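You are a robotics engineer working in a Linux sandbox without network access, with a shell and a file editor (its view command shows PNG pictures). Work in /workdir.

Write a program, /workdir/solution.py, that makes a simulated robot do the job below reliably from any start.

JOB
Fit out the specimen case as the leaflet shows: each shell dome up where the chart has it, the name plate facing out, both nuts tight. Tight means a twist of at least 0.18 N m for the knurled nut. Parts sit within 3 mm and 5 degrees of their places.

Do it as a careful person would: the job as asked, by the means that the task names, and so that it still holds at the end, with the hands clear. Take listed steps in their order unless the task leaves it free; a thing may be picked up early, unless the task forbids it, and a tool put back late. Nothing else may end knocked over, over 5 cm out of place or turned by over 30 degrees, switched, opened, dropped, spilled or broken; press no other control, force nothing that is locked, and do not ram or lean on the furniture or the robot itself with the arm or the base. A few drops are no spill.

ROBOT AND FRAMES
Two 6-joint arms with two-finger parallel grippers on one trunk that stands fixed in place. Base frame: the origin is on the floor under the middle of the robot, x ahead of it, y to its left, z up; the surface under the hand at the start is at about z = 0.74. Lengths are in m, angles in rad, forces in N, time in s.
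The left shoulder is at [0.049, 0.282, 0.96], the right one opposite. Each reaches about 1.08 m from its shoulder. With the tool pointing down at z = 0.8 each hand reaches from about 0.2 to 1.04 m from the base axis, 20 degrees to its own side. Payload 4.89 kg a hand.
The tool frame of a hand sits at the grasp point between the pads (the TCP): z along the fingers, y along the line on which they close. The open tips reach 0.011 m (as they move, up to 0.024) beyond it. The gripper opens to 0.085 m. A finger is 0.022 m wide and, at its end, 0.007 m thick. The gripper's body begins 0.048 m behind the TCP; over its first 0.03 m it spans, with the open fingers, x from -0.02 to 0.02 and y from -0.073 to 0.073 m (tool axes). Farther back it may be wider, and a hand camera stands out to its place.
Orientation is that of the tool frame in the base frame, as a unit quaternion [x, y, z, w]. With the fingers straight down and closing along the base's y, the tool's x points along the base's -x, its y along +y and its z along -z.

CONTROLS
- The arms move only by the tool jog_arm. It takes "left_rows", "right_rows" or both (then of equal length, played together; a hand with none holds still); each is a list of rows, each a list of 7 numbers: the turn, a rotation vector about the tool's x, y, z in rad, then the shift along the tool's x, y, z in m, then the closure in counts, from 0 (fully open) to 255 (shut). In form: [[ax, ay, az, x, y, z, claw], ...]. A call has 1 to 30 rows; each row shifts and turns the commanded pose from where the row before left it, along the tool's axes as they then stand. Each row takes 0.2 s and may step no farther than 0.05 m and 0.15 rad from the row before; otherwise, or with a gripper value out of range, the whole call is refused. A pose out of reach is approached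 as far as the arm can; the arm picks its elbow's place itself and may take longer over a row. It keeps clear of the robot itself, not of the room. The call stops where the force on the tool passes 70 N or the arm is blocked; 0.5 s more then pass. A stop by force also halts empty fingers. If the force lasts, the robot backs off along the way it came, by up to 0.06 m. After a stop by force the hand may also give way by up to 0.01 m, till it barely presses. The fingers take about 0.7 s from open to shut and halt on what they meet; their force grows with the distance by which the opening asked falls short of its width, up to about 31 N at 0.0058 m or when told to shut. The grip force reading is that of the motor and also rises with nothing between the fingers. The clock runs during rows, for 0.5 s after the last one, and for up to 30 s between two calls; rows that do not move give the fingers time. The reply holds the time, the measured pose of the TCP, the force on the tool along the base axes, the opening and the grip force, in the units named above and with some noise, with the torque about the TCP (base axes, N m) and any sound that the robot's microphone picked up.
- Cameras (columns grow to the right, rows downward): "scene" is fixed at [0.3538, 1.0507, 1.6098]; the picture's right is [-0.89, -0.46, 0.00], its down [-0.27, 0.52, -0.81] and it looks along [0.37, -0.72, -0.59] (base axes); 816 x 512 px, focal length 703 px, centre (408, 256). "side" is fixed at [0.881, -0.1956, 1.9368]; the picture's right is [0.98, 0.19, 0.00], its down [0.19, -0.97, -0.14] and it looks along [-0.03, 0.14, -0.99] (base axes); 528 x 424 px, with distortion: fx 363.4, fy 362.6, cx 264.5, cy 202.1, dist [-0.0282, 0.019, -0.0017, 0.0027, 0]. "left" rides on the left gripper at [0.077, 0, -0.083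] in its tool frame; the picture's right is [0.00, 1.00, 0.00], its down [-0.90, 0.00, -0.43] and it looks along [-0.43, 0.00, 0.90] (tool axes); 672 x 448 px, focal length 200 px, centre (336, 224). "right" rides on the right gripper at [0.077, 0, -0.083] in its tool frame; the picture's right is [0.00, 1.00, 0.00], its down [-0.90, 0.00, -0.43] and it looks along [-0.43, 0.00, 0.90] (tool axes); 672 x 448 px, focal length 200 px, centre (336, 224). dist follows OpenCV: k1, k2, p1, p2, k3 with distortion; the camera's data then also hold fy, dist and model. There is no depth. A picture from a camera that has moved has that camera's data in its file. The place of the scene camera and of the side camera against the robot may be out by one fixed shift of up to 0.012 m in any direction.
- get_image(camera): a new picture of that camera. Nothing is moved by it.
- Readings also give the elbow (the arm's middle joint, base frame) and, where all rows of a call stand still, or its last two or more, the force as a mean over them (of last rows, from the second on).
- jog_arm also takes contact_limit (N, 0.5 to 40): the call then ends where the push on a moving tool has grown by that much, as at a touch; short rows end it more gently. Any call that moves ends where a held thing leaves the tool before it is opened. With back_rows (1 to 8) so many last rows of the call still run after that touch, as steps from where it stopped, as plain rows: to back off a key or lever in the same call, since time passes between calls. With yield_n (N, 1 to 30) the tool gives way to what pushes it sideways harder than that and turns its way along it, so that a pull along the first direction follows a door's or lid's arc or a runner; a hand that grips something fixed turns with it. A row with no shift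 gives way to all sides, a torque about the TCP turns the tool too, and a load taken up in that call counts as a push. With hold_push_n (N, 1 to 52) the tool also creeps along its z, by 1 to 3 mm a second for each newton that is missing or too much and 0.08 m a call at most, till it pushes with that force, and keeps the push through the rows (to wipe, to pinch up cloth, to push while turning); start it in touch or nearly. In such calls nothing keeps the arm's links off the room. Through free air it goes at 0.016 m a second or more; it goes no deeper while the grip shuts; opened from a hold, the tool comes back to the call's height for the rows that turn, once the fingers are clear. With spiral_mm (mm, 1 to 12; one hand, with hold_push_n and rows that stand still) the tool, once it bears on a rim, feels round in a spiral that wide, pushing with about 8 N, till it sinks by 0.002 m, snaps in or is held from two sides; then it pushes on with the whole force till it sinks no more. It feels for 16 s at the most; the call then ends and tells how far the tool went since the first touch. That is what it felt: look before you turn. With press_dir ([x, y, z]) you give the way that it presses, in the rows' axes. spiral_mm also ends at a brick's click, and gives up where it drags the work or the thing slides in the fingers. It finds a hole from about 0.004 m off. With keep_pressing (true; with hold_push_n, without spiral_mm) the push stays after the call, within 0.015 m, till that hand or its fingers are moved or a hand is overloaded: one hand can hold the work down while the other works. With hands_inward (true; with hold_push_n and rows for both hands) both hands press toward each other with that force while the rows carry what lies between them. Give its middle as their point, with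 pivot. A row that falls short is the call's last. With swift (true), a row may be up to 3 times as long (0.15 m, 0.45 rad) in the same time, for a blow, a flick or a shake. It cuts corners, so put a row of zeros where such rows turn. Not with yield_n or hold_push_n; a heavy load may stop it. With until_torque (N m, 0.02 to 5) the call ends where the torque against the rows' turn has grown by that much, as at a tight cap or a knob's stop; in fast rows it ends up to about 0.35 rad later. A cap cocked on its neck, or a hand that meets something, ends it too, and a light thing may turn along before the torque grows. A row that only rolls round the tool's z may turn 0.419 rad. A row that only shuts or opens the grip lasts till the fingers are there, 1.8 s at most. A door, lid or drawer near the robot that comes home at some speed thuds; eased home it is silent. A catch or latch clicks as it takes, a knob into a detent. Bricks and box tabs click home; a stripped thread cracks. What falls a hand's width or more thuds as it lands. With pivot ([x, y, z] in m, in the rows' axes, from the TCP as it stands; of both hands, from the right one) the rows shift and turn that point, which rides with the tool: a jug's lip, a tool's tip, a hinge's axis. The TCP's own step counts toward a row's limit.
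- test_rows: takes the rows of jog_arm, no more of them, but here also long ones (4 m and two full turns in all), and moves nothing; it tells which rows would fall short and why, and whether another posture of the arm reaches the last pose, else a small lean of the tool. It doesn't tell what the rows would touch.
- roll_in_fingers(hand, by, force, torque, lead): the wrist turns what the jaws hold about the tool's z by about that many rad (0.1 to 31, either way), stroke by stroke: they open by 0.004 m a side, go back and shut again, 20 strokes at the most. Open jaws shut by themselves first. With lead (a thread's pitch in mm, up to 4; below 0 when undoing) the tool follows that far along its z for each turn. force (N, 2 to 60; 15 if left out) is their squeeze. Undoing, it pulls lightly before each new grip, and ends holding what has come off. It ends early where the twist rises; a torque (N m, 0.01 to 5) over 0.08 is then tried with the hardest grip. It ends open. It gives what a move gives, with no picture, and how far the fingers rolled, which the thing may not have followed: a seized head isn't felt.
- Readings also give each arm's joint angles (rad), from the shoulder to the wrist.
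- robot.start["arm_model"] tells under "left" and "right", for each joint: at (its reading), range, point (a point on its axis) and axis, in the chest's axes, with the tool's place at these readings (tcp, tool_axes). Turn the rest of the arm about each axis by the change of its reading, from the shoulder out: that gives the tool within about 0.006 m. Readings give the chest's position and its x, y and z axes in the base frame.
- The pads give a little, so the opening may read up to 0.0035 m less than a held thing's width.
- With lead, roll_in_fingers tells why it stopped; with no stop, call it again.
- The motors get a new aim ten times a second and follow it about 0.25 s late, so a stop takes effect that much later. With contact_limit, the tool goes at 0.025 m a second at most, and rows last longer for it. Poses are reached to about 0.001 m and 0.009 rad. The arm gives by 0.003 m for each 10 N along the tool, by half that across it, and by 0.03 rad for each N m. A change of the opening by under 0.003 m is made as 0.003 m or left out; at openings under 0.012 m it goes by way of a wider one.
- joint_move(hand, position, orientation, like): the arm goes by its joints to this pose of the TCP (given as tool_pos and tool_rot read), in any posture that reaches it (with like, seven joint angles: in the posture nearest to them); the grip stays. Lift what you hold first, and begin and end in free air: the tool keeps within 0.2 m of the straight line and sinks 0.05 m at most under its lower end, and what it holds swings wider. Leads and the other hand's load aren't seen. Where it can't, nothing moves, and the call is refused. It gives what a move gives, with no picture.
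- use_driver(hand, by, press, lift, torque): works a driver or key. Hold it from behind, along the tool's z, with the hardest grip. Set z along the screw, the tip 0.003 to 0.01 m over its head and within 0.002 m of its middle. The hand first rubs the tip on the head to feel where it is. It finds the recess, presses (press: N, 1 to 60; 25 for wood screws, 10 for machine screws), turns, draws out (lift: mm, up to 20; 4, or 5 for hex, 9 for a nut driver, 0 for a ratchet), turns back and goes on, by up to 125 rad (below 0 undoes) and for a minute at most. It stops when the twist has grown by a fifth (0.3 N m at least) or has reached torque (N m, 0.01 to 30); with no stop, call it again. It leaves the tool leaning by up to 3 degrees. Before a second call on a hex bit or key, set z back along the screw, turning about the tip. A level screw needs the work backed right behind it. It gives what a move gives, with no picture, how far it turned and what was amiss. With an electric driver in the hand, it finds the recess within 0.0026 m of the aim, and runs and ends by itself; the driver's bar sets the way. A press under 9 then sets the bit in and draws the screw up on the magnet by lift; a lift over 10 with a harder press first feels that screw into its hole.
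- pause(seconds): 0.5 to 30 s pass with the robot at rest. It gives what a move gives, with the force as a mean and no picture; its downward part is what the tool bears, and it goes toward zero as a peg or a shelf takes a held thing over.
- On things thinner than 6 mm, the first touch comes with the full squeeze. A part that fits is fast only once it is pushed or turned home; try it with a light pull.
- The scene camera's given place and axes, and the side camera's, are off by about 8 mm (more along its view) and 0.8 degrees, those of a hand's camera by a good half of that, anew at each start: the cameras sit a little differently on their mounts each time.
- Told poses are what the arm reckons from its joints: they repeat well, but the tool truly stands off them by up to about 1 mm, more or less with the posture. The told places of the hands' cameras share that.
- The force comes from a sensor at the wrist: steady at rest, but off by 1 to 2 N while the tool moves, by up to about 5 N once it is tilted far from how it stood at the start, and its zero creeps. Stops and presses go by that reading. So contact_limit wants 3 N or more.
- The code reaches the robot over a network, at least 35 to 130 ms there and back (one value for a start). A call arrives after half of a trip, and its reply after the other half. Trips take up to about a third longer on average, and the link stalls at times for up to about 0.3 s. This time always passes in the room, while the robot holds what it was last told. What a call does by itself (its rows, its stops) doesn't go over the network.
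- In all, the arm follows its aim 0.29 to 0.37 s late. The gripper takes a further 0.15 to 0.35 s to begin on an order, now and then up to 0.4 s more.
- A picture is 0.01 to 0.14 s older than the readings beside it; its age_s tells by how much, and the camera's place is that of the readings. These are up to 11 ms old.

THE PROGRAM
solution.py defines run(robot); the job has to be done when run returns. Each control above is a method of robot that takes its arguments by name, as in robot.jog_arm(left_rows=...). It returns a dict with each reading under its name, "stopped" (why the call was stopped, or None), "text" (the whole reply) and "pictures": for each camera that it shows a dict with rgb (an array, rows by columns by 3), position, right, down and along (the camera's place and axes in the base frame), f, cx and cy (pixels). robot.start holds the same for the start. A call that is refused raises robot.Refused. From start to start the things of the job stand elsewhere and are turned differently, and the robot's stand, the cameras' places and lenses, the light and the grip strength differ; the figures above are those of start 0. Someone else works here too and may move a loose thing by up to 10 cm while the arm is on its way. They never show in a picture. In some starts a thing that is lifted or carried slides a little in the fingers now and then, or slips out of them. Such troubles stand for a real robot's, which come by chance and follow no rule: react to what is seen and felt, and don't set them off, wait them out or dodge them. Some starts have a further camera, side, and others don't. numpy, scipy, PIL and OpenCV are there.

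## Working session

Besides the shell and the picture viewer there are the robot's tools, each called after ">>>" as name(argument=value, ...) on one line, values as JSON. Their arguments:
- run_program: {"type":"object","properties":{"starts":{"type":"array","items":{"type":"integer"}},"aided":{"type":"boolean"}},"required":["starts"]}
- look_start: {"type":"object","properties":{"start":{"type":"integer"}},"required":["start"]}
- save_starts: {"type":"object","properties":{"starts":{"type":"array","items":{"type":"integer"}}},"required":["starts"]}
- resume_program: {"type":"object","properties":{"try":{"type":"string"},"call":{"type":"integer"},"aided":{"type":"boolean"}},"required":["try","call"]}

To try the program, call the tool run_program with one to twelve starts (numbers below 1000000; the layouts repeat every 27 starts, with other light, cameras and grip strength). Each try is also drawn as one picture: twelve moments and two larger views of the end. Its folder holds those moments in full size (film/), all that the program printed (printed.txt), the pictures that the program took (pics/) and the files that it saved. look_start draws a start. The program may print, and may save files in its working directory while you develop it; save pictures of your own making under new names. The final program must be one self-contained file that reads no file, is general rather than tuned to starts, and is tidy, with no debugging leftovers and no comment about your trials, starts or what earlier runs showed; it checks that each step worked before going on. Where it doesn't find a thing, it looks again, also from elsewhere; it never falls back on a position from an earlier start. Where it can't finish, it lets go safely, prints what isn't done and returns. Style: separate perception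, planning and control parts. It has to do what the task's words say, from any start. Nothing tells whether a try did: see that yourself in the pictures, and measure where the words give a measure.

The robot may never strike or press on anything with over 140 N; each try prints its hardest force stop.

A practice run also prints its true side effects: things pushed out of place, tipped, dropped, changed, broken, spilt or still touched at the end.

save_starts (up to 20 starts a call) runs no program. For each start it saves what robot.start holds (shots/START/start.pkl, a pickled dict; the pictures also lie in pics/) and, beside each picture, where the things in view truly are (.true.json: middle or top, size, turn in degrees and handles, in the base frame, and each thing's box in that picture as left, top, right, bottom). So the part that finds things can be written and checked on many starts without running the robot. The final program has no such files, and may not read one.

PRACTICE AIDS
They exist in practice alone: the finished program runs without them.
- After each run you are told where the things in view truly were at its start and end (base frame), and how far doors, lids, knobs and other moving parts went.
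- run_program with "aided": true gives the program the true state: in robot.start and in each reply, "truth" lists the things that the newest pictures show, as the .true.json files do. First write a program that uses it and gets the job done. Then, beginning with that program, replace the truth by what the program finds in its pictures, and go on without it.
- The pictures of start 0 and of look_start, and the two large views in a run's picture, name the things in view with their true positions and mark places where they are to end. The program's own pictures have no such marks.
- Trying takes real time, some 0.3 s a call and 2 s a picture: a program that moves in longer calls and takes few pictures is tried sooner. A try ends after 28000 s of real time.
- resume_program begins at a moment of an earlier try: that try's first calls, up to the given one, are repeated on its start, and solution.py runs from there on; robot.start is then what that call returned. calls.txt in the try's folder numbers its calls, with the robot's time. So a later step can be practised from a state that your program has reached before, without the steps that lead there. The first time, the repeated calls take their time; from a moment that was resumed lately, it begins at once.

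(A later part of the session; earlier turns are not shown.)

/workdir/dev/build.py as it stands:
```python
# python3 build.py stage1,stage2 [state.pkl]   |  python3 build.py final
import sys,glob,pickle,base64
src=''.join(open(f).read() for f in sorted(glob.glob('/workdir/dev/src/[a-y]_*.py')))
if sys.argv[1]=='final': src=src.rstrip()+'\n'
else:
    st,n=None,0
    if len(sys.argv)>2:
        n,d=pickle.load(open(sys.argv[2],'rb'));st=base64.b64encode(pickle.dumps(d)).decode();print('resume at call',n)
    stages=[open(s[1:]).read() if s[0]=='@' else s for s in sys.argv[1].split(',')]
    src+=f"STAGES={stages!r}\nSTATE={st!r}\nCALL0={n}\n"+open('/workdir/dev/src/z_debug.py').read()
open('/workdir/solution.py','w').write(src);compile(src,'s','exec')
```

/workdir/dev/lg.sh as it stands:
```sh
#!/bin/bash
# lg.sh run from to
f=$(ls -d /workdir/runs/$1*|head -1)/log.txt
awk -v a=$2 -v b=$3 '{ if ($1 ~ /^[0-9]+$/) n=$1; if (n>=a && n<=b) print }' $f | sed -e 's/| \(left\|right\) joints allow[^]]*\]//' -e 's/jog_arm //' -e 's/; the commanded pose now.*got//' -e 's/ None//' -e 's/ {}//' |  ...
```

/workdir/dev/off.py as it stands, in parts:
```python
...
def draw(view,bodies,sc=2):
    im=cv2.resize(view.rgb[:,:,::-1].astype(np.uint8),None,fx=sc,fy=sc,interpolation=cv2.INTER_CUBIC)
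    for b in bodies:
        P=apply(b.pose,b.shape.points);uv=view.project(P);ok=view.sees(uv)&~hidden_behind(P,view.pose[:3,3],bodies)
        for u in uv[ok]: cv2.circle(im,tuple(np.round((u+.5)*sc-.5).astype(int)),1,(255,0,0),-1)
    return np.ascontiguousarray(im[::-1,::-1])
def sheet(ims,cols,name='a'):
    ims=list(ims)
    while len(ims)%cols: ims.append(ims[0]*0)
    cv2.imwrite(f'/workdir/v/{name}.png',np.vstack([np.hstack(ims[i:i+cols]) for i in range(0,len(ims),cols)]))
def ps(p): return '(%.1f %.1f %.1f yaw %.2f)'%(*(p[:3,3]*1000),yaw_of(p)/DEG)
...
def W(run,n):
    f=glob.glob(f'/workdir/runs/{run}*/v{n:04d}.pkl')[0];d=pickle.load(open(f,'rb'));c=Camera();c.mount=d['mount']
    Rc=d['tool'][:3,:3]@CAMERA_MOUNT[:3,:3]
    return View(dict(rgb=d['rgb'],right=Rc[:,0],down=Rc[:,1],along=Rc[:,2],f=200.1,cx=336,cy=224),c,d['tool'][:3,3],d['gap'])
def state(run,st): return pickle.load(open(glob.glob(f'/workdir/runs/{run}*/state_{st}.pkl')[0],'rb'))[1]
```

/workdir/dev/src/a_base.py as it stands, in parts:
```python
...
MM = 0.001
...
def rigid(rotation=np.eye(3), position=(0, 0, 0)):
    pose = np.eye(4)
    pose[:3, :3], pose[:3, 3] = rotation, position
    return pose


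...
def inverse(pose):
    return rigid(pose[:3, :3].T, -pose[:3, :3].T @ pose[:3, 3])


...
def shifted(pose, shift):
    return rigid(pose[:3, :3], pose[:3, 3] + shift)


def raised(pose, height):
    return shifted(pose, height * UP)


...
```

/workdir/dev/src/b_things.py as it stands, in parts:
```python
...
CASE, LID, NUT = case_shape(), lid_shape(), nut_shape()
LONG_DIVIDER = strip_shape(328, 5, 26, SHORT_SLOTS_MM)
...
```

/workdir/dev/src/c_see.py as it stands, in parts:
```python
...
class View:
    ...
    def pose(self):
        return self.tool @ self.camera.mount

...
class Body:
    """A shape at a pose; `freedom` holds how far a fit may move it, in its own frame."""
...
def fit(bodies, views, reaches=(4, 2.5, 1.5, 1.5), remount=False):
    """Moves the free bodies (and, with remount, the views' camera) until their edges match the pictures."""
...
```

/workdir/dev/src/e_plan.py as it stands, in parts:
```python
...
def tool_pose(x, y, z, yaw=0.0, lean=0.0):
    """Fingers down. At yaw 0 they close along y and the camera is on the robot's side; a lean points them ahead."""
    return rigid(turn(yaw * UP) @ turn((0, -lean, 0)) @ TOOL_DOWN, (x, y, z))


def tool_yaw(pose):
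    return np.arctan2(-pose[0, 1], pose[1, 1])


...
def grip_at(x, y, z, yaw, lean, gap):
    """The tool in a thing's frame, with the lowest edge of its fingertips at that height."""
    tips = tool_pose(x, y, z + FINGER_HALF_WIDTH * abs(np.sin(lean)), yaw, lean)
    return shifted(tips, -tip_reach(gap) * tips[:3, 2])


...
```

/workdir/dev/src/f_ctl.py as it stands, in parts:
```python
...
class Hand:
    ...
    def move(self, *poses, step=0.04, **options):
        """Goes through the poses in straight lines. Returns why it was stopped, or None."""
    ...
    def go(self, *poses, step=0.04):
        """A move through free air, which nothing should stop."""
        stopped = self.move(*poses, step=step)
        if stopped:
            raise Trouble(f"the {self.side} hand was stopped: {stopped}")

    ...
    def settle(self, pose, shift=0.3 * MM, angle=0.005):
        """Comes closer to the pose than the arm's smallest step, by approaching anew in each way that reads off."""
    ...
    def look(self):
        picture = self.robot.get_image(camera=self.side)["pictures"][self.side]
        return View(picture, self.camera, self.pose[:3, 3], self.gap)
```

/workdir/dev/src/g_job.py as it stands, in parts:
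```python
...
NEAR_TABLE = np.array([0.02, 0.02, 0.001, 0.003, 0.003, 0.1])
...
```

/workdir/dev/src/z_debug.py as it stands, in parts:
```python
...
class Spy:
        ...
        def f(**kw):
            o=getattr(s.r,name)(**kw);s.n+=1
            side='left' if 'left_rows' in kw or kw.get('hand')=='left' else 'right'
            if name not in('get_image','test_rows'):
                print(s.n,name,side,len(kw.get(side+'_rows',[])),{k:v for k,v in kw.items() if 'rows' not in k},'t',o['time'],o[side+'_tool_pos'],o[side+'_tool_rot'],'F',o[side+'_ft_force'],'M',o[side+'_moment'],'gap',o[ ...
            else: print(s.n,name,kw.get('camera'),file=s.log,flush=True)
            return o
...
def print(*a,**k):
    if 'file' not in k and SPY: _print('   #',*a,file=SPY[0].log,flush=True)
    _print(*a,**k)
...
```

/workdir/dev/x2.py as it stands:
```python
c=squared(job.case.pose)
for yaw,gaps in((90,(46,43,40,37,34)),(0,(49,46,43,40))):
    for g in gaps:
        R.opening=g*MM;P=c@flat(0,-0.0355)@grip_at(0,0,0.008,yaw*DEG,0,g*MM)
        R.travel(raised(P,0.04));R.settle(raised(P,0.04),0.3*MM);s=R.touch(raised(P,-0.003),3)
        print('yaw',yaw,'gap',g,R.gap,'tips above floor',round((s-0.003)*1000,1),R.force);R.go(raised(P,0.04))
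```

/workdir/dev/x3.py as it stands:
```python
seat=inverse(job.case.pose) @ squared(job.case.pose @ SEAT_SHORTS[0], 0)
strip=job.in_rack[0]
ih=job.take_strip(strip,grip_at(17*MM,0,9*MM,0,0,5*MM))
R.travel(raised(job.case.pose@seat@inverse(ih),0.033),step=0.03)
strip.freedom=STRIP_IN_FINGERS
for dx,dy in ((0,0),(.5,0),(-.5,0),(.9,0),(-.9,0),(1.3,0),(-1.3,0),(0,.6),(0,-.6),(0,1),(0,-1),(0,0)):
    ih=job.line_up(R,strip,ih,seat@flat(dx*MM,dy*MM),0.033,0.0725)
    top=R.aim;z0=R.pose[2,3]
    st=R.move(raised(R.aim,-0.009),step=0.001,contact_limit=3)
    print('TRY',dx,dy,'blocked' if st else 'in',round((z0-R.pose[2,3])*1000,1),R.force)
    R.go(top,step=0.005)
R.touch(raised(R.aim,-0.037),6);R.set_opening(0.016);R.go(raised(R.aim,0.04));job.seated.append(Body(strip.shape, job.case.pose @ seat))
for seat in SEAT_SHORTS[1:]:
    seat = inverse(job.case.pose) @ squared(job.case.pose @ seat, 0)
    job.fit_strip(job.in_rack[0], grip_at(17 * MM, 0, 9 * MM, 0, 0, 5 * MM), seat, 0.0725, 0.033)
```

View /workdir/runs/016_start0/film.png

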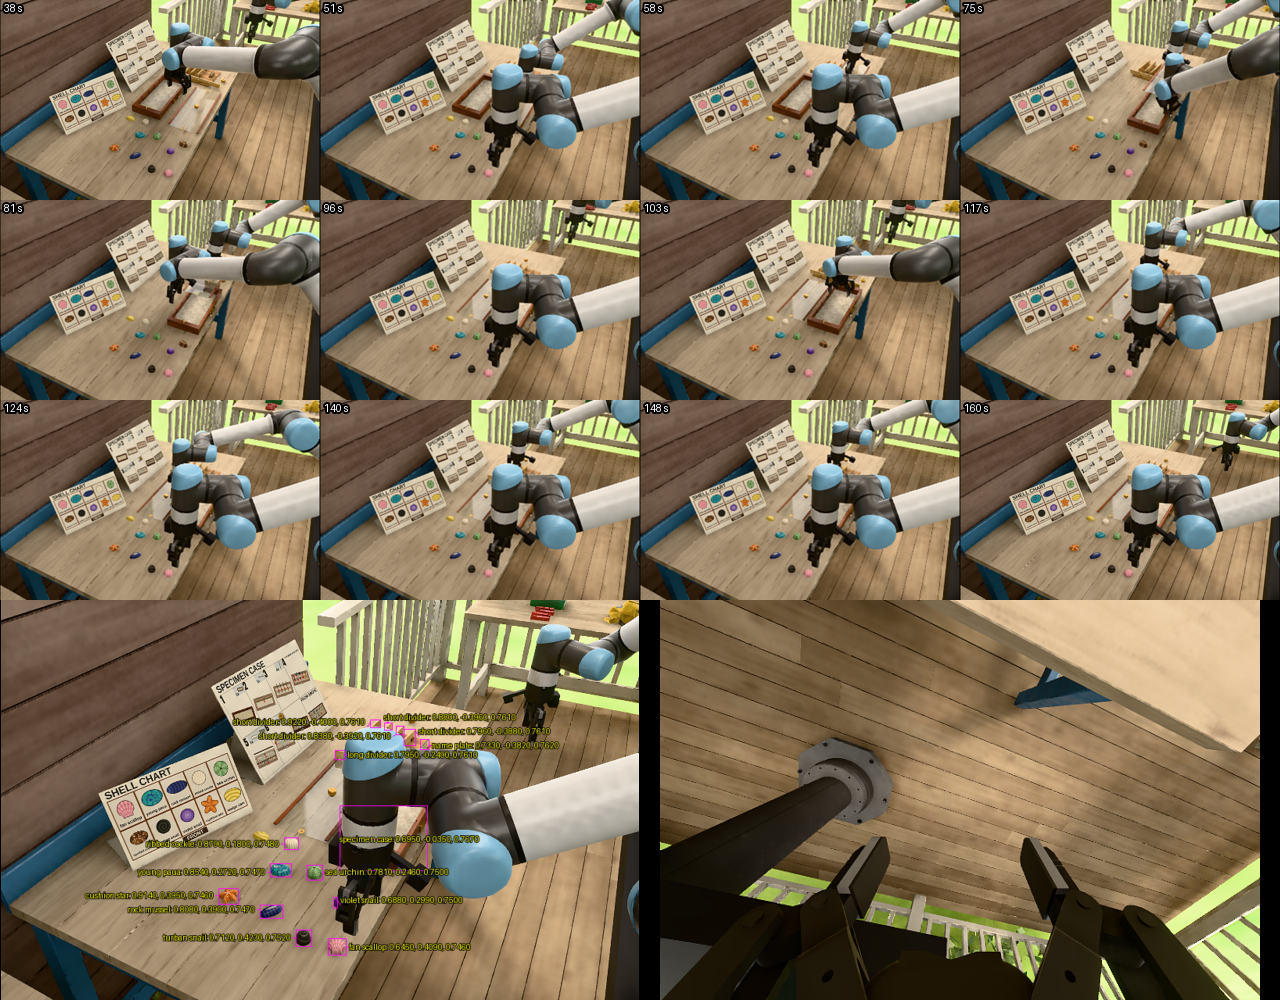

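```bash
cd /workdir/runs; cat 016_start0/log.txt | cut -c1-250; sed -n 60,90p 016_start0/calls.txt | cut -c1-200; sed -n 60,86p 015_start0/calls.txt | cut -c1-200; ls 016_start0 016_start0/film
```

```text
84 jog_arm right 26 {} t 160.1 [0.4538, -0.4623, 0.8507] [0.985, 0.175, 0.003, 0.002] F [0.1, 0.4, -0.3] M [-0.06, 0.01, 0.01] gap 0.0853 0.0 None | right joints allow a turn about the tool's z of: [0.698, -5.236]
85 get_image right
   # Traceback (most recent call last):
  File "solution.py", line 1204, in run
    getattr(job,st)() if st.isidentifier() else exec(st,dict(globals(),job=job,R=job.right,L=job.left))
                                                ~~~~^^^^^^^^^^^^^^^^^^^^^^^^^^^^^^^^^^^^^^^^^^^^^^^^^^^
  File "<string>", line 3, in <module>
  File "solution.py", line 1096, in take_strip
    raise Trouble("a part is not in its place in the rack")
<run_path>.Trouble: a part is not in its place in the rack

60 127.3 s jog_arm
61 127.3 s get_image
62 130.4 s jog_arm
63 130.5 s get_image
64 133.0 s jog_arm
65 133.8 s jog_arm
66 135.7 s jog_arm
67 137.1 s jog_arm
68 138.1 s jog_arm
69 140.0 s jog_arm
70 140.1 s get_image
71 140.9 s jog_arm
72 142.2 s jog_arm
73 142.2 s get_image
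74 143.1 s jog_arm
75 144.3 s jog_arm
76 145.5 s jog_arm
77 146.8 s jog_arm
78 148.0 s jog_arm
79 149.2 s jog_arm
80 149.3 s get_image
81 151.9 s jog_arm
82 153.2 s jog_arm
83 154.2 s jog_arm
84 160.1 s jog_arm
85 160.1 s get_image
60 127.3 s jog_arm
61 127.3 s get_image
62 130.4 s jog_arm
63 130.5 s get_image
64 133.0 s jog_arm
65 133.8 s jog_arm
66 135.7 s jog_arm
67 137.1 s jog_arm
68 138.1 s jog_arm
69 142.2 s jog_arm
70 142.2 s get_image
71 143.1 s jog_arm
72 144.3 s jog_arm
73 144.4 s get_image
74 145.2 s jog_arm
75 146.5 s jog_arm
76 147.7 s jog_arm
77 148.9 s jog_arm
78 150.2 s jog_arm
79 151.4 s jog_arm
80 151.4 s get_image
81 154.5 s jog_arm
82 155.7 s jog_arm
83 156.8 s jog_arm
84 162.7 s jog_arm
85 162.8 s get_image
86 164.7 s jog_arm
016_start0:
calls.txt
film
film.png
log.txt
pics
printed.txt
solution.py
v0085.pkl

016_start0/film:
00_38s.png
01_51s.png
02_58s.png
03_75s.png
04_81s.png
05_96s.png
06_103s.png
07_117s.png
08_124s.png
09_140s.png
10_148s.png
11_160s.png
```

```bash
cd /workdir/runs; ls 016_start0/pics | head -50; cat 016_start0/printed.txt | head -20; ../dev/lg.sh 015 62 70; python3 - <<'EOF'
import cv2,numpy as np,glob
a=cv2.imread('016_start0/film/09_140s.png');b=cv2.imread('016_start0/film/11_160s.png');print(a.shape)
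cv2.imwrite('/workdir/v/a.png',np.hstack([cv2.resize(x[50:250,330:600],None,fx=3,fy=3,interpolation=cv2.INTER_CUBIC) for x in (a,b)]))
EOF
```

```text
110_right.json
110_right.png
Traceback (most recent call last):
  File "solution.py", line 1204, in run
    getattr(job,st)() if st.isidentifier() else exec(st,dict(globals(),job=job,R=job.right,L=job.left))
                                                ~~~~^^^^^^^^^^^^^^^^^^^^^^^^^^^^^^^^^^^^^^^^^^^^^^^^^^^
  File "<string>", line 3, in <module>
  File "solution.py", line 1096, in take_strip
    raise Trouble("a part is not in its place in the rack")
<run_path>.Trouble: a part is not in its place in the rack

62 right 12 t 130.4 [0.8576, -0.29, 0.8316] [0.046, 0.999, 0.002, -0.002] F [-0.3, 0.3, 0.1] M [-0.05, -0.03, -0.02] gap 0.0848 0.1 
63 get_image right
64 right 4 t 133.0 [0.8114, -0.2847, 0.8032] [0.046, 0.999, 0.001, -0.002] F [0.5, 0.6, 0.3] M [-0.09, 0.08, 0.01] gap 0.0175 0.2 
65 right 1 t 133.8 [0.8111, -0.2846, 0.8034] [0.046, 0.999, 0.001, -0.002] F [0.1, 0.2, -0.5] M [-0.02, -0.02, 0.0] gap 0.0175 0.0 
66 right 6 {'contact_limit': 4.0} t 135.7 [0.8111, -0.2844, 0.7811] [0.046, 0.999, 0.001, -0.002] F [-0.3, 0.4, -0.1] M [-0.04, -0.05, -0.01] gap 0.0175 0.0 
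67 right 1 t 137.1 [0.8112, -0.2844, 0.7811] [0.046, 0.999, 0.001, -0.002] F [-0.1, 0.3, 0.4] M [-0.05, 0.0, 0.01] gap 0.0047 28.7 
68 right 2 t 138.1 [0.8111, -0.2845, 0.7958] [0.046, 0.999, 0.001, -0.002] F [-0.5, 0.7, -1.1] M [-0.1, -0.08, -0.01] gap 0.0047 27.9 
69 right 17 t 142.2 [0.6967, -0.0361, 0.8158] [0.708, -0.706, 0.001, 0.001] F [-0.1, 0.5, -0.5] M [-0.07, -0.02, 0.0] gap 0.0047 28.0 
70 get_image right
   # off [0.02 1.48] case (698.1 -36.2 740.1 yaw -89.92) 0.9 part (-0.0 1.2 33.4 yaw 0.09) 0.95 119 grip (0.3 0.2 34.3 yaw -179.89)
(400, 640, 3)
```

View /workdir/v/a.png

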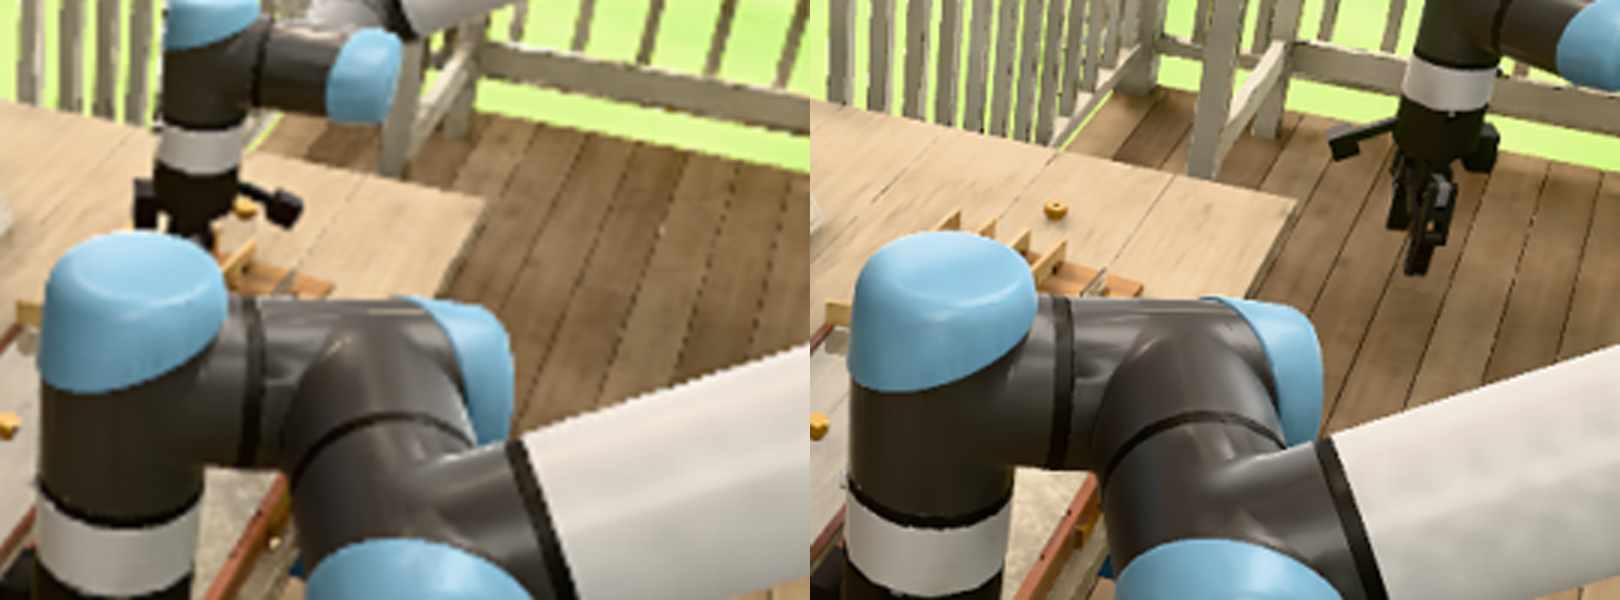

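>>> resume_program(try="015_start0", call=83)

```text
start 0: the program ran to its end; ended at 160 s after 2 calls; force stops 0; side effects: none; picture: runs/017_start0/film.png
truly, at the start (base frame, m): specimen case middle [0.901, -0.05, 0.767], turned -90.0 degrees; long divider middle [0.812, -0.284, 0.761], turned -5.0 degrees; short divider middle [0.922, -0.4, 0.761], turned -95.0 degrees; short divider middle [0.88, -0.396, 0.761], turned -95.0 degrees; short divider middle [0.838, -0.392, 0.761], turned -95.0 degrees; short divider middle [0.796, -0.388, 0.761], turned -95.0 degrees; name plate middle [0.733, -0.382, 0.762], turned -95.0 degrees; fan scallop middle [0.645, 0.409, 0.746], turned -157.0 degrees; young paua middle [0.854, 0.272, 0.747], turned -160.0 degrees; rock mussel middle [0.808, 0.39, 0.747], turned 52.0 degrees; ribbed cockle middle [0.879, 0.18, 0.748], turned 41.0 degrees; sea urchin middle [0.781, 0.246, 0.75], turned 57.0 degrees; spotted cowrie middle [0.654, 0.238, 0.75], turned 173.0 degrees; turban snail middle [0.712, 0.423, 0.752], turned 104.0 degrees; violet snail middle [0.688, 0.299, 0.75], turned -143.0 degrees; cushion star middle [0.914, 0.395, 0.746], turned 99.0 degrees
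truly, at the end (base frame, m): specimen case middle [0.695, -0.035, 0.767], turned -90.0 degrees; long divider middle [0.795, -0.249, 0.761], turned 8.0 degrees; short divider middle [0.922, -0.4, 0.761], turned -95.0 degrees; short divider middle [0.88, -0.396, 0.761], turned -95.0 degrees; short divider middle [0.838, -0.392, 0.761], turned -95.0 degrees; short divider middle [0.796, -0.388, 0.761], turned -95.0 degrees; name plate middle [0.733, -0.382, 0.762], turned -95.0 degrees; fan scallop middle [0.645, 0.409, 0.746], turned -157.0 degrees; young paua middle [0.854, 0.272, 0.747], turned -160.0 degrees; rock mussel middle [0.808, 0.39, 0.747], turned 52.0 degrees; ribbed cockle middle [0.879, 0.18, 0.748], turned 41.0 degrees; sea urchin middle [0.781, 0.246, 0.75], turned 57.0 degrees; spotted cowrie middle [0.654, 0.238, 0.75], turned 173.0 degrees; turban snail middle [0.712, 0.423, 0.752], turned 104.0 degrees; violet snail middle [0.688, 0.299, 0.75], turned -143.0 degrees; cushion star middle [0.914, 0.395, 0.746], turned 99.0 degrees
Traceback (most recent call last):
  File "solution.py", line 1204, in run
    getattr(job,st)() if st.isidentifier() else exec(st,dict(globals(),job=job,R=job.right,L=job.left))
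                                                ~~~~^^^^^^^^^^^^^^^^^^^^^^^^^^^^^^^^^^^^^^^^^^^^^^^^^^^
  File "<string>", line 3, in <module>
  File "solution.py", line 1096, in take_strip
    raise Trouble("a part is not in its place in the rack")
<run_path>.Trouble: a part is not in its place in the rack
```

```bash
cd /workdir/dev
python3 build.py bring_case_near,recal,fit_long,@x3.py,mark,@x2.py ../runs/011_start0/state_survey.pkl
```

```text
resume at call 20
```

>>> resume_program(try="011_start0", call=20)

```text
start 0: the program ran to its end; ended at 150 s after 57 calls; force stops 0; side effects: sc long is still touched; picture: runs/018_start0/film.png
truly, at the start (base frame, m): specimen case middle [0.901, -0.05, 0.767], turned -90.0 degrees; long divider middle [0.812, -0.284, 0.761], turned -5.0 degrees; short divider middle [0.922, -0.4, 0.761], turned -95.0 degrees; short divider middle [0.88, -0.396, 0.761], turned -95.0 degrees; short divider middle [0.838, -0.392, 0.761], turned -95.0 degrees; short divider middle [0.796, -0.388, 0.761], turned -95.0 degrees; name plate middle [0.733, -0.382, 0.762], turned -95.0 degrees; fan scallop middle [0.645, 0.409, 0.746], turned -157.0 degrees; young paua middle [0.854, 0.272, 0.747], turned -160.0 degrees; rock mussel middle [0.808, 0.39, 0.747], turned 52.0 degrees; ribbed cockle middle [0.879, 0.18, 0.748], turned 41.0 degrees; sea urchin middle [0.781, 0.246, 0.75], turned 57.0 degrees; spotted cowrie middle [0.654, 0.238, 0.75], turned 173.0 degrees; turban snail middle [0.712, 0.423, 0.752], turned 104.0 degrees; violet snail middle [0.688, 0.299, 0.75], turned -143.0 degrees; cushion star middle [0.914, 0.395, 0.746], turned 99.0 degrees
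truly, at the end (base frame, m): specimen case middle [0.695, -0.036, 0.767], turned -90.0 degrees; long divider middle [0.699, -0.035, 0.775], turned 90.0 degrees; short divider middle [0.922, -0.4, 0.761], turned -95.0 degrees; short divider middle [0.88, -0.396, 0.761], turned -95.0 degrees; short divider middle [0.838, -0.392, 0.761], turned -95.0 degrees; short divider middle [0.796, -0.388, 0.761], turned -95.0 degrees; name plate middle [0.733, -0.382, 0.762], turned -95.0 degrees; fan scallop middle [0.645, 0.409, 0.746], turned -157.0 degrees; young paua middle [0.854, 0.272, 0.747], turned -160.0 degrees; rock mussel middle [0.808, 0.39, 0.747], turned 52.0 degrees; ribbed cockle middle [0.879, 0.18, 0.748], turned 41.0 degrees; sea urchin middle [0.781, 0.246, 0.75], turned 57.0 degrees; spotted cowrie middle [0.654, 0.238, 0.75], turned 173.0 degrees; turban snail middle [0.712, 0.423, 0.752], turned 104.0 degrees; violet snail middle [0.688, 0.299, 0.75], turned -143.0 degrees; cushion star middle [0.914, 0.395, 0.746], turned 99.0 degrees
work (698.3 -35.7 740.0 yaw -89.98) case (700.1 -35.2 740.0 yaw -89.71) parking (880.0 -49.5 740.0 yaw -90.07)
DONE bring_case_near call 41 case (700.1 -35.2 740.0 yaw -89.71)
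[-0.2 -3.1  2.2  3.2  7.2  7. ] 0.9098591549295775
[ 2.1 -2.3  4.  -5.7  8.8 -7.5] 0.905587668593449
DONE recal call 59 case (698.1 -36.4 740.0 yaw -89.91)
off [0.32 1.47] case (698.2 -37.1 740.1 yaw -89.95) 0.88 part (0.3 1.2 34.6 yaw -0.09) 0.86 119 grip (0.2 0.0 32.7 yaw -179.90)
off [0.05 0.22] case (698.3 -36.8 740.0 yaw -89.94) 0.9 part (-0.0 0.1 34.4 yaw 0.04) 0.87 119 grip (0.2 0.0 32.7 yaw -179.89)
short 0.017628572035945325 [-0.4  0.5  0.2]
Traceback (most recent call last):
  File "solution.py", line 1204, in run
    getattr(job,st)() if st.isidentifier() else exec(st,dict(globals(),job=job,R=job.right,L=job.left))
    ~~~~~~~~~~~~~~~^^
  File "solution.py", line 1146, in fit_long
    self.fit_strip(self.in_rack[0], grip_at(0, 0, 9 * MM, 0, 0, 5 * MM), seat, 0.164, 0.035)
    ~~~~~~~~~~~~~~^^^^^^^^^^^^^^^^^^^^^^^^^^^^^^^^^^^^^^^^^^^^^^^^^^^^^^^^^^^^^^^^^^^^^^^^^^
  File "solution.py", line 1139, in fit_strip
    raise Trouble("blocked")
<run_path>.Trouble: blocked
```

```bash
cd /workdir/dev; ./lg.sh 018 60 80 200; ls ../runs/018_start0/*.pkl; cat > t10.py <<'EOF'
exec(open('off.py').read())
for run,ns in (('015',(70,73,80)),('018',[int(f[-8:-4]) for f in sorted(glob.glob('/workdir/runs/018*/v*.pkl'))[-2:]])):
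  cp=state(run,'recal')['case'][2]
  for n in ns:
    v=W(run,n)
    c=Body(CASE,cp,NEAR_TABLE);fit([c],[v],(4,2.5,1.5,1.5));print(run,n,'case alone',ps(c.pose),round(c.support,2))
    for fr in ([0.003, 0.001, 0.0005, 0.002, 0.003, 0.01],[0.003, 0.001, 0.0001, 0.001, 0.001, 0.01],[0.003, 0.001, 0.003, 0.002, 0.02, 0.01]):
        c=Body(CASE,cp,NEAR_TABLE);b=Body(LONG_DIVIDER,v.tool@inverse(grip_at(0,0,9*MM,0,0,5*MM)),np.array(fr))
        fit([c,b],[v],(4,2.5,1.5,1.5));g=inverse(b.pose)@v.tool
        print('    ',ps(c.pose),round(c.support,2),'grip',ps(g),'pitch %.1f'%(b.pose[2,0]*1000),round(b.support,2))
sheet([draw(v,[c,b])],1)
EOF
python3 t10.py
```

```text
60 right 12 t 127.7 [0.8574, -0.29, 0.8321] [0.047, 0.999, 0.0, -0.002] F [-0.5, 0.4, 0.2] M [-0.06, -0.06, -0.02] gap 0.0848 0.0 
61 get_image right
62 right 4 t 130.1 [0.8099, -0.2847, 0.8039] [0.048, 0.999, -0.001, -0.002] F [-0.4, 0.4, 0.1] M [-0.04, -0.04, -0.01] gap 0.0175 0.2 
63 right 1 t 130.9 [0.8102, -0.2847, 0.8028] [0.048, 0.999, -0.001, -0.002] F [-0.7, 0.2, -0.1] M [-0.03, -0.08, 0.0] gap 0.0175 0.0 
64 right 6 {'contact_limit': 4.0} t 132.7 [0.8104, -0.2847, 0.7808] [0.048, 0.999, -0.001, -0.002] F [0.0, 0.1, 0.4] M [-0.02, -0.01, 0.01] gap 0.0175 0.0 
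65 right 1 t 134.2 [0.8104, -0.2847, 0.7808] [0.048, 0.999, -0.001, -0.002] F [-0.4, 0.0, 0.1] M [0.0, -0.06, 0.01] gap 0.0047 28.1 
66 right 2 t 135.2 [0.8101, -0.2845, 0.7957] [0.048, 0.999, -0.001, -0.002] F [0.1, 0.1, -0.6] M [0.0, 0.01, -0.01] gap 0.0047 28.4 
67 right 17 t 139.2 [0.6971, -0.0365, 0.8154] [-0.707, 0.707, -0.002, -0.001] F [0.2, -0.3, -0.3] M [0.04, 0.02, 0.01] gap 0.0047 28.2 
68 get_image right
   # off [0.32 1.47] case (698.2 -37.1 740.1 yaw -89.95) 0.88 part (0.3 1.2 34.6 yaw -0.09) 0.86 119 grip (0.2 0.0 32.7 yaw -179.90)
69 right 1 t 140.2 [0.6971, -0.0367, 0.8153] [-0.707, 0.707, -0.002, -0.001] F [0.2, 0.2, -0.2] M [-0.03, 0.02, 0.01] gap 0.0047 28.0 
70 right 3 t 141.4 [0.6987, -0.0372, 0.8151] [0.708, -0.706, 0.002, 0.001] F [0.3, 0.5, -0.4] M [-0.09, 0.04, -0.03] gap 0.0047 28.1 
71 right 3 t 142.6 [0.6985, -0.0367, 0.815] [0.708, -0.706, 0.002, 0.0] F [-0.1, 0.3, -0.6] M [-0.06, 0.01, -0.01] gap 0.0047 28.5 
72 right 3 t 143.8 [0.6984, -0.0363, 0.8153] [0.708, -0.706, 0.002, 0.001] F [0.4, 0.0, 0.1] M [-0.01, 0.06, -0.02] gap 0.0047 27.9 
73 right 3 t 145.1 [0.6985, -0.0365, 0.8153] [0.708, -0.706, 0.002, 0.0] F [0.4, 0.7, -0.1] M [-0.11, 0.08, -0.01] gap 0.0047 28.2 
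74 right 3 t 146.3 [0.6982, -0.0365, 0.8153] [0.708, -0.706, 0.002, 0.0] F [-0.4, 0.7, -0.7] M [-0.11, -0.05, -0.01] gap 0.0047 28.6 
75 right 3 t 147.5 [0.6983, -0.0366, 0.8151] [0.708, -0.706, 0.002, 0.0] F [-0.2, 0.1, -0.8] M [0.0, -0.02, -0.01] gap 0.0047 28.3 
76 get_image right
   # off [0.05 0.22] case (698.3 -36.8 740.0 yaw -89.94) 0.9 part (-0.0 0.1 34.4 yaw 0.04) 0.87 119 grip (0.2 0.0 32.7 yaw -179.89)
77 right 10 {'contact_limit': 6} t 149.7 [0.6984, -0.0375, 0.7944] [0.708, -0.706, 0.0, -0.001] F [-0.4, 0.5, 0.2] M [-0.22, -0.05, 0.01] gap 0.0047 28.7 stopped in row 8 (right hand): the force on th
   # short 0.017628572035945325 [-0.4  0.5  0.2]
   # Traceback (most recent call last):
  File "solution.py", line 1204, in run
    getattr(job,st)() if st.isidentifier() else exec(st,dict(globals(),job=job,R=job.right,L=job.left))
    ~~~~~~~~~~~~~~~^^
  File "solution.py", line 1146, in fit_long
    self.fit_strip(self.in_rack[0], grip_at(0, 0, 9 * MM, 0, 0, 5 * MM), seat, 0.164, 0.035)
    ~~~~~~~~~~~~~~^^^^^^^^^^^^^^^^^^^^^^^^^^^^^^^^^^^^^^^^^^^^^^^^^^^^^^^^^^^^^^^^^^^^^^^^^^
  File "solution.py", line 1139, in fit_strip
    raise Trouble("blocked")
<run_path>.Trouble: blocked

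../runs/018_start0/state_bring_case_near.pkl
../runs/018_start0/state_recal.pkl
../runs/018_start0/v0023.pkl
../runs/018_start0/v0036.pkl
../runs/018_start0/v0044.pkl
../runs/018_start0/v0046.pkl
../runs/018_start0/v0048.pkl
../runs/018_start0/v0050.pkl
../runs/018_start0/v0053.pkl
../runs/018_start0/v0055.pkl
../runs/018_start0/v0057.pkl
../runs/018_start0/v0059.pkl
../runs/018_start0/v0061.pkl
../runs/018_start0/v0068.pkl
../runs/018_start0/v0076.pkl
015 70 case alone (698.0 -36.2 740.1 yaw -89.93) 0.86
     (698.1 -36.2 740.1 yaw -89.92) 0.9 grip (0.3 0.2 34.3 yaw -179.89) pitch 5.3 0.95
     (698.1 -36.2 740.1 yaw -89.93) 0.9 grip (1.0 0.1 33.0 yaw -179.87) pitch -4.6 0.91
     (698.1 -36.2 740.1 yaw -89.92) 0.9 grip (0.3 0.2 34.4 yaw -179.89) pitch 6.1 0.95
015 73 case alone (698.3 -36.5 740.0 yaw -89.91) 0.85
     (698.2 -36.4 740.0 yaw -89.90) 0.89 grip (0.3 0.2 34.3 yaw -179.90) pitch 4.9 0.94
     (698.2 -36.4 740.0 yaw -89.90) 0.89 grip (1.0 0.2 33.1 yaw -179.88) pitch -4.7 0.92
     (698.2 -36.4 740.0 yaw -89.90) 0.89 grip (0.3 0.2 34.3 yaw -179.90) pitch 5.5 0.95
015 80 case alone (698.2 -36.3 740.1 yaw -89.92) 0.87
     (698.2 -36.3 740.1 yaw -89.91) 0.9 grip (0.3 0.2 34.4 yaw -179.89) pitch 4.3 0.99
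     (698.2 -36.3 740.1 yaw -89.91) 0.9 grip (1.0 0.2 33.1 yaw -179.89) pitch -5.0 0.95
     (698.2 -36.3 740.1 yaw -89.91) 0.9 grip (0.3 0.2 34.4 yaw -179.89) pitch 4.9 0.95
018 68 case alone (698.2 -37.1 740.1 yaw -89.95) 0.87
     (698.1 -37.1 740.1 yaw -89.94) 0.87 grip (0.2 0.0 32.7 yaw -179.90) pitch -2.9 0.86
     (698.1 -37.1 740.1 yaw -89.94) 0.87 grip (0.1 0.0 32.8 yaw -179.89) pitch -5.5 0.89
     (698.1 -37.1 740.1 yaw -89.94) 0.87 grip (0.2 0.0 32.7 yaw -179.90) pitch -2.7 0.86
018 76 case alone (698.3 -36.8 740.0 yaw -89.95) 0.88
     (698.3 -36.8 740.0 yaw -89.94) 0.9 grip (0.2 0.0 32.7 yaw -179.89) pitch -2.2 0.87
     (698.3 -36.8 740.0 yaw -89.94) 0.9 grip (0.1 0.0 32.8 yaw -179.89) pitch -4.7 0.91
     (698.3 -36.8 740.0 yaw -89.94) 0.9 grip (0.2 0.0 32.7 yaw -179.90) pitch -1.9 0.87
```

View /workdir/v/a.png

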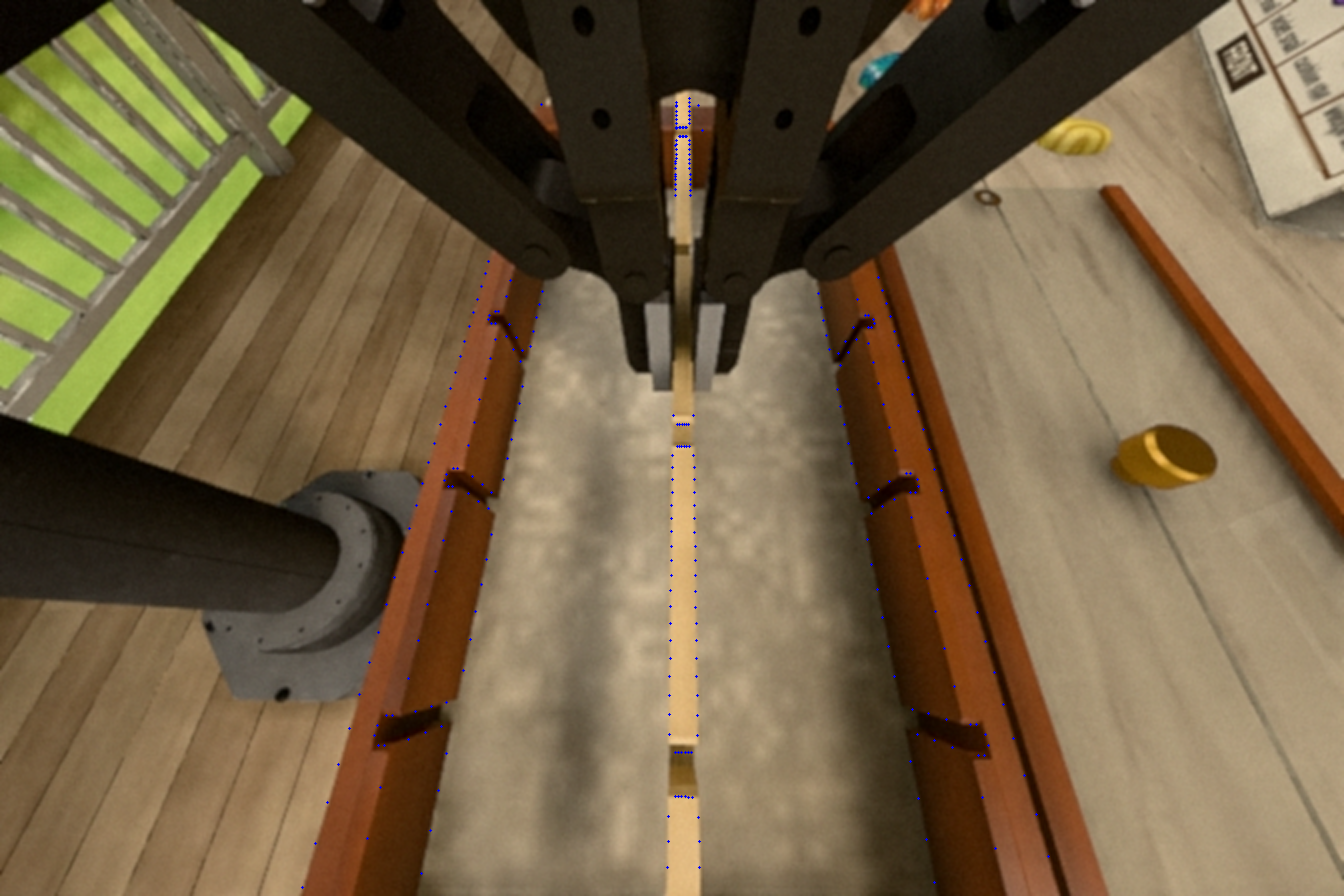

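```bash
cd /workdir/dev; python3 - <<'EOF'
p='build.py';s=open(p).read()
s=s.replace("st=base64","n=int(sys.argv[3]) if len(sys.argv)>3 else n;st=base64")
open(p,'w').write(s)
EOF
cat > x3.py <<'EOF'
R.aim=R.pose;R.opening=0
base=rigid(tool_pose(0,0,0,tool_yaw(R.pose))[:3,:3],(0.6983,-0.0365,0.8152))
for dx,dy in ((0,0),(0,.5),(0,-.5),(0,1),(0,-1),(0,1.5),(0,-1.5),(0,2),(0,-2),(0,.5),(.5,.5),(-.5,.5),(1,.5),(-1,.5),(1.5,.5),(-1.5,.5)):
    P=shifted(base,(dx*MM,dy*MM,0))
    R.settle(P,0.15*MM,0.0012);p0=R.pose
    o=R.robot.pause(seconds=0.5);m0=np.array(o['right_moment']);f0=np.array(o['right_ft_force'])
    R.move(raised(R.aim,-0.0075),step=0.002)
    o=R.robot.pause(seconds=0.5)
    print('TRY',dx,dy,'at',np.round((p0[:3,3]-base[:3,3])*1000,1),'then',np.round((R.pose[:3,3]-base[:3,3])*1000,1),'dM',np.round(o['right_moment']-m0,2),'dF',np.round(o['right_ft_force']-f0,1))
    R.go(raised(R.aim,0.0075),step=0.005)
v=R.look();c=Body(CASE,job.case.pose,NEAR_TABLE);fit([c],[v]);print(ps(c.pose))
EOF
python3 build.py @x3.py ../runs/018_start0/state_recal.pkl 76
```

```text
resume at call 76
```

>>> resume_program(try="018_start0", call=76)

```text
start 0: the program ran to its end; ended at 310 s after 142 calls; force stops 0; side effects: sc long is still touched; picture: runs/019_start0/film.png
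truly, at the start (base frame, m): specimen case middle [0.901, -0.05, 0.767], turned -90.0 degrees; long divider middle [0.812, -0.284, 0.761], turned -5.0 degrees; short divider middle [0.922, -0.4, 0.761], turned -95.0 degrees; short divider middle [0.88, -0.396, 0.761], turned -95.0 degrees; short divider middle [0.838, -0.392, 0.761], turned -95.0 degrees; short divider middle [0.796, -0.388, 0.761], turned -95.0 degrees; name plate middle [0.733, -0.382, 0.762], turned -95.0 degrees; fan scallop middle [0.645, 0.409, 0.746], turned -157.0 degrees; young paua middle [0.854, 0.272, 0.747], turned -160.0 degrees; rock mussel middle [0.808, 0.39, 0.747], turned 52.0 degrees; ribbed cockle middle [0.879, 0.18, 0.748], turned 41.0 degrees; sea urchin middle [0.781, 0.246, 0.75], turned 57.0 degrees; spotted cowrie middle [0.654, 0.238, 0.75], turned 173.0 degrees; turban snail middle [0.712, 0.423, 0.752], turned 104.0 degrees; violet snail middle [0.688, 0.299, 0.75], turned -143.0 degrees; cushion star middle [0.914, 0.395, 0.746], turned 99.0 degrees
truly, at the end (base frame, m): specimen case middle [0.684, -0.026, 0.767], turned -91.0 degrees; long divider middle [0.697, -0.034, 0.792], turned 90.0 degrees; short divider middle [0.922, -0.4, 0.761], turned -95.0 degrees; short divider middle [0.88, -0.396, 0.761], turned -95.0 degrees; short divider middle [0.838, -0.392, 0.761], turned -95.0 degrees; short divider middle [0.796, -0.388, 0.761], turned -95.0 degrees; name plate middle [0.733, -0.382, 0.762], turned -95.0 degrees; fan scallop middle [0.645, 0.409, 0.746], turned -157.0 degrees; young paua middle [0.854, 0.272, 0.747], turned -160.0 degrees; rock mussel middle [0.808, 0.39, 0.747], turned 52.0 degrees; ribbed cockle middle [0.879, 0.18, 0.748],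 turned 41.0 degrees; sea urchin middle [0.781, 0.246, 0.75], turned 57.0 degrees; spotted cowrie middle [0.654, 0.238, 0.75], turned 173.0 degrees; turban snail middle [0.712, 0.423, 0.752], turned 104.0 degrees; violet snail middle [0.688, 0.299, 0.75], turned -143.0 degrees; cushion star middle [0.914, 0.395, 0.746], turned 99.0 degrees
TRY 0 0 at [-0.1  0.   0. ] then [ 0.  -0.6 -6.9] dM [-0.05  0.02 -0.02] dF [0.  0.4 0.4]
TRY 0 0.5 at [0.  0.5 0.2] then [ 0.1 -0.2 -6.3] dM [ 0.19 -0.08 -0.01] dF [-0.8 -1.2  1.9]
TRY 0 -0.5 at [-0.1 -0.4 -0.7] then [ 0.  -0.5 -1. ] dM [-0.12  0.08 -0.02] dF [-3.7 -1.6 14.9]
TRY 0 1 at [ 0.   1.  -0.7] then [ 0.3  0.7 -1.1] dM [-0.21  0.01  0.  ] dF [-4.3 -0.9 13.8]
TRY 0 -1 at [ 0.  -0.9 -0.1] then [ 0.1 -0.8 -6.9] dM [-0.29 -0.03  0.06] dF [0.2 0.3 2. ]
TRY 0 1.5 at [0.  1.3 0. ] then [ 0.3  1.  -1.6] dM [-0.01 -0.01  0.02] dF [-2.3 -4.1 12.7]
TRY 0 -1.5 at [ 0.  -1.4 -0.2] then [ 0.1 -1.1 -7.2] dM [-0.19  0.03 -0.01] dF [0.1 0.2 2.5]
TRY 0 2 at [0.  2.1 0.2] then [-0.3  1.9 -7.1] dM [-0.24 -0.02  0.01] dF [-0.2 -0.3  1.1]
TRY 0 -2 at [-0.1 -1.9 -0.5] then [-0.1 -2.  -7. ] dM [-0.18  0.07  0.04] dF [ 0.5 -0.5  1.3]
TRY 0 0.5 at [ 0.   0.6 -0.4] then [-0.1  0.6 -7.1] dM [-0.25 -0.07  0.02] dF [-0.5  0.4  3.2]
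TRY 0.5 0.5 at [ 0.3  0.5 -0.3] then [ 0.3  0.3 -7.4] dM [-0.25  0.    0.02] dF [-0.2  0.6  1.7]
TRY -0.5 0.5 at [-0.6  0.6 -1.1] then [-0.7  0.4 -7.5] dM [-0.23  0.07  0.  ] dF [ 0.3 -0.2  1.5]
TRY 1 0.5 at [1.1 0.4 0. ] then [ 1.   0.2 -7.2] dM [-0.08  0.06 -0.01] dF [ 0.4 -0.8  0.7]
TRY -1 0.5 at [-1.1  0.4  0.1] then [-1.3  0.1 -7.4] dM [-0.2   0.01  0.05] dF [ 0.3 -0.4  2.3]
TRY 1.5 0.5 at [ 1.4  0.4 -0.8] then [ 1.5  0.1 -7.2] dM [-0.05 -0.07 -0.01] dF [-0.5 -0.2 -0.2]
TRY -1.5 0.5 at [-1.7  0.5  0.2] then [-1.9  0.4 -7.3] dM [-0.01 -0.02  0.01] dF [-0.1 -1.   0.1]
(697.5 -37.1 740.6 yaw -90.41)
```

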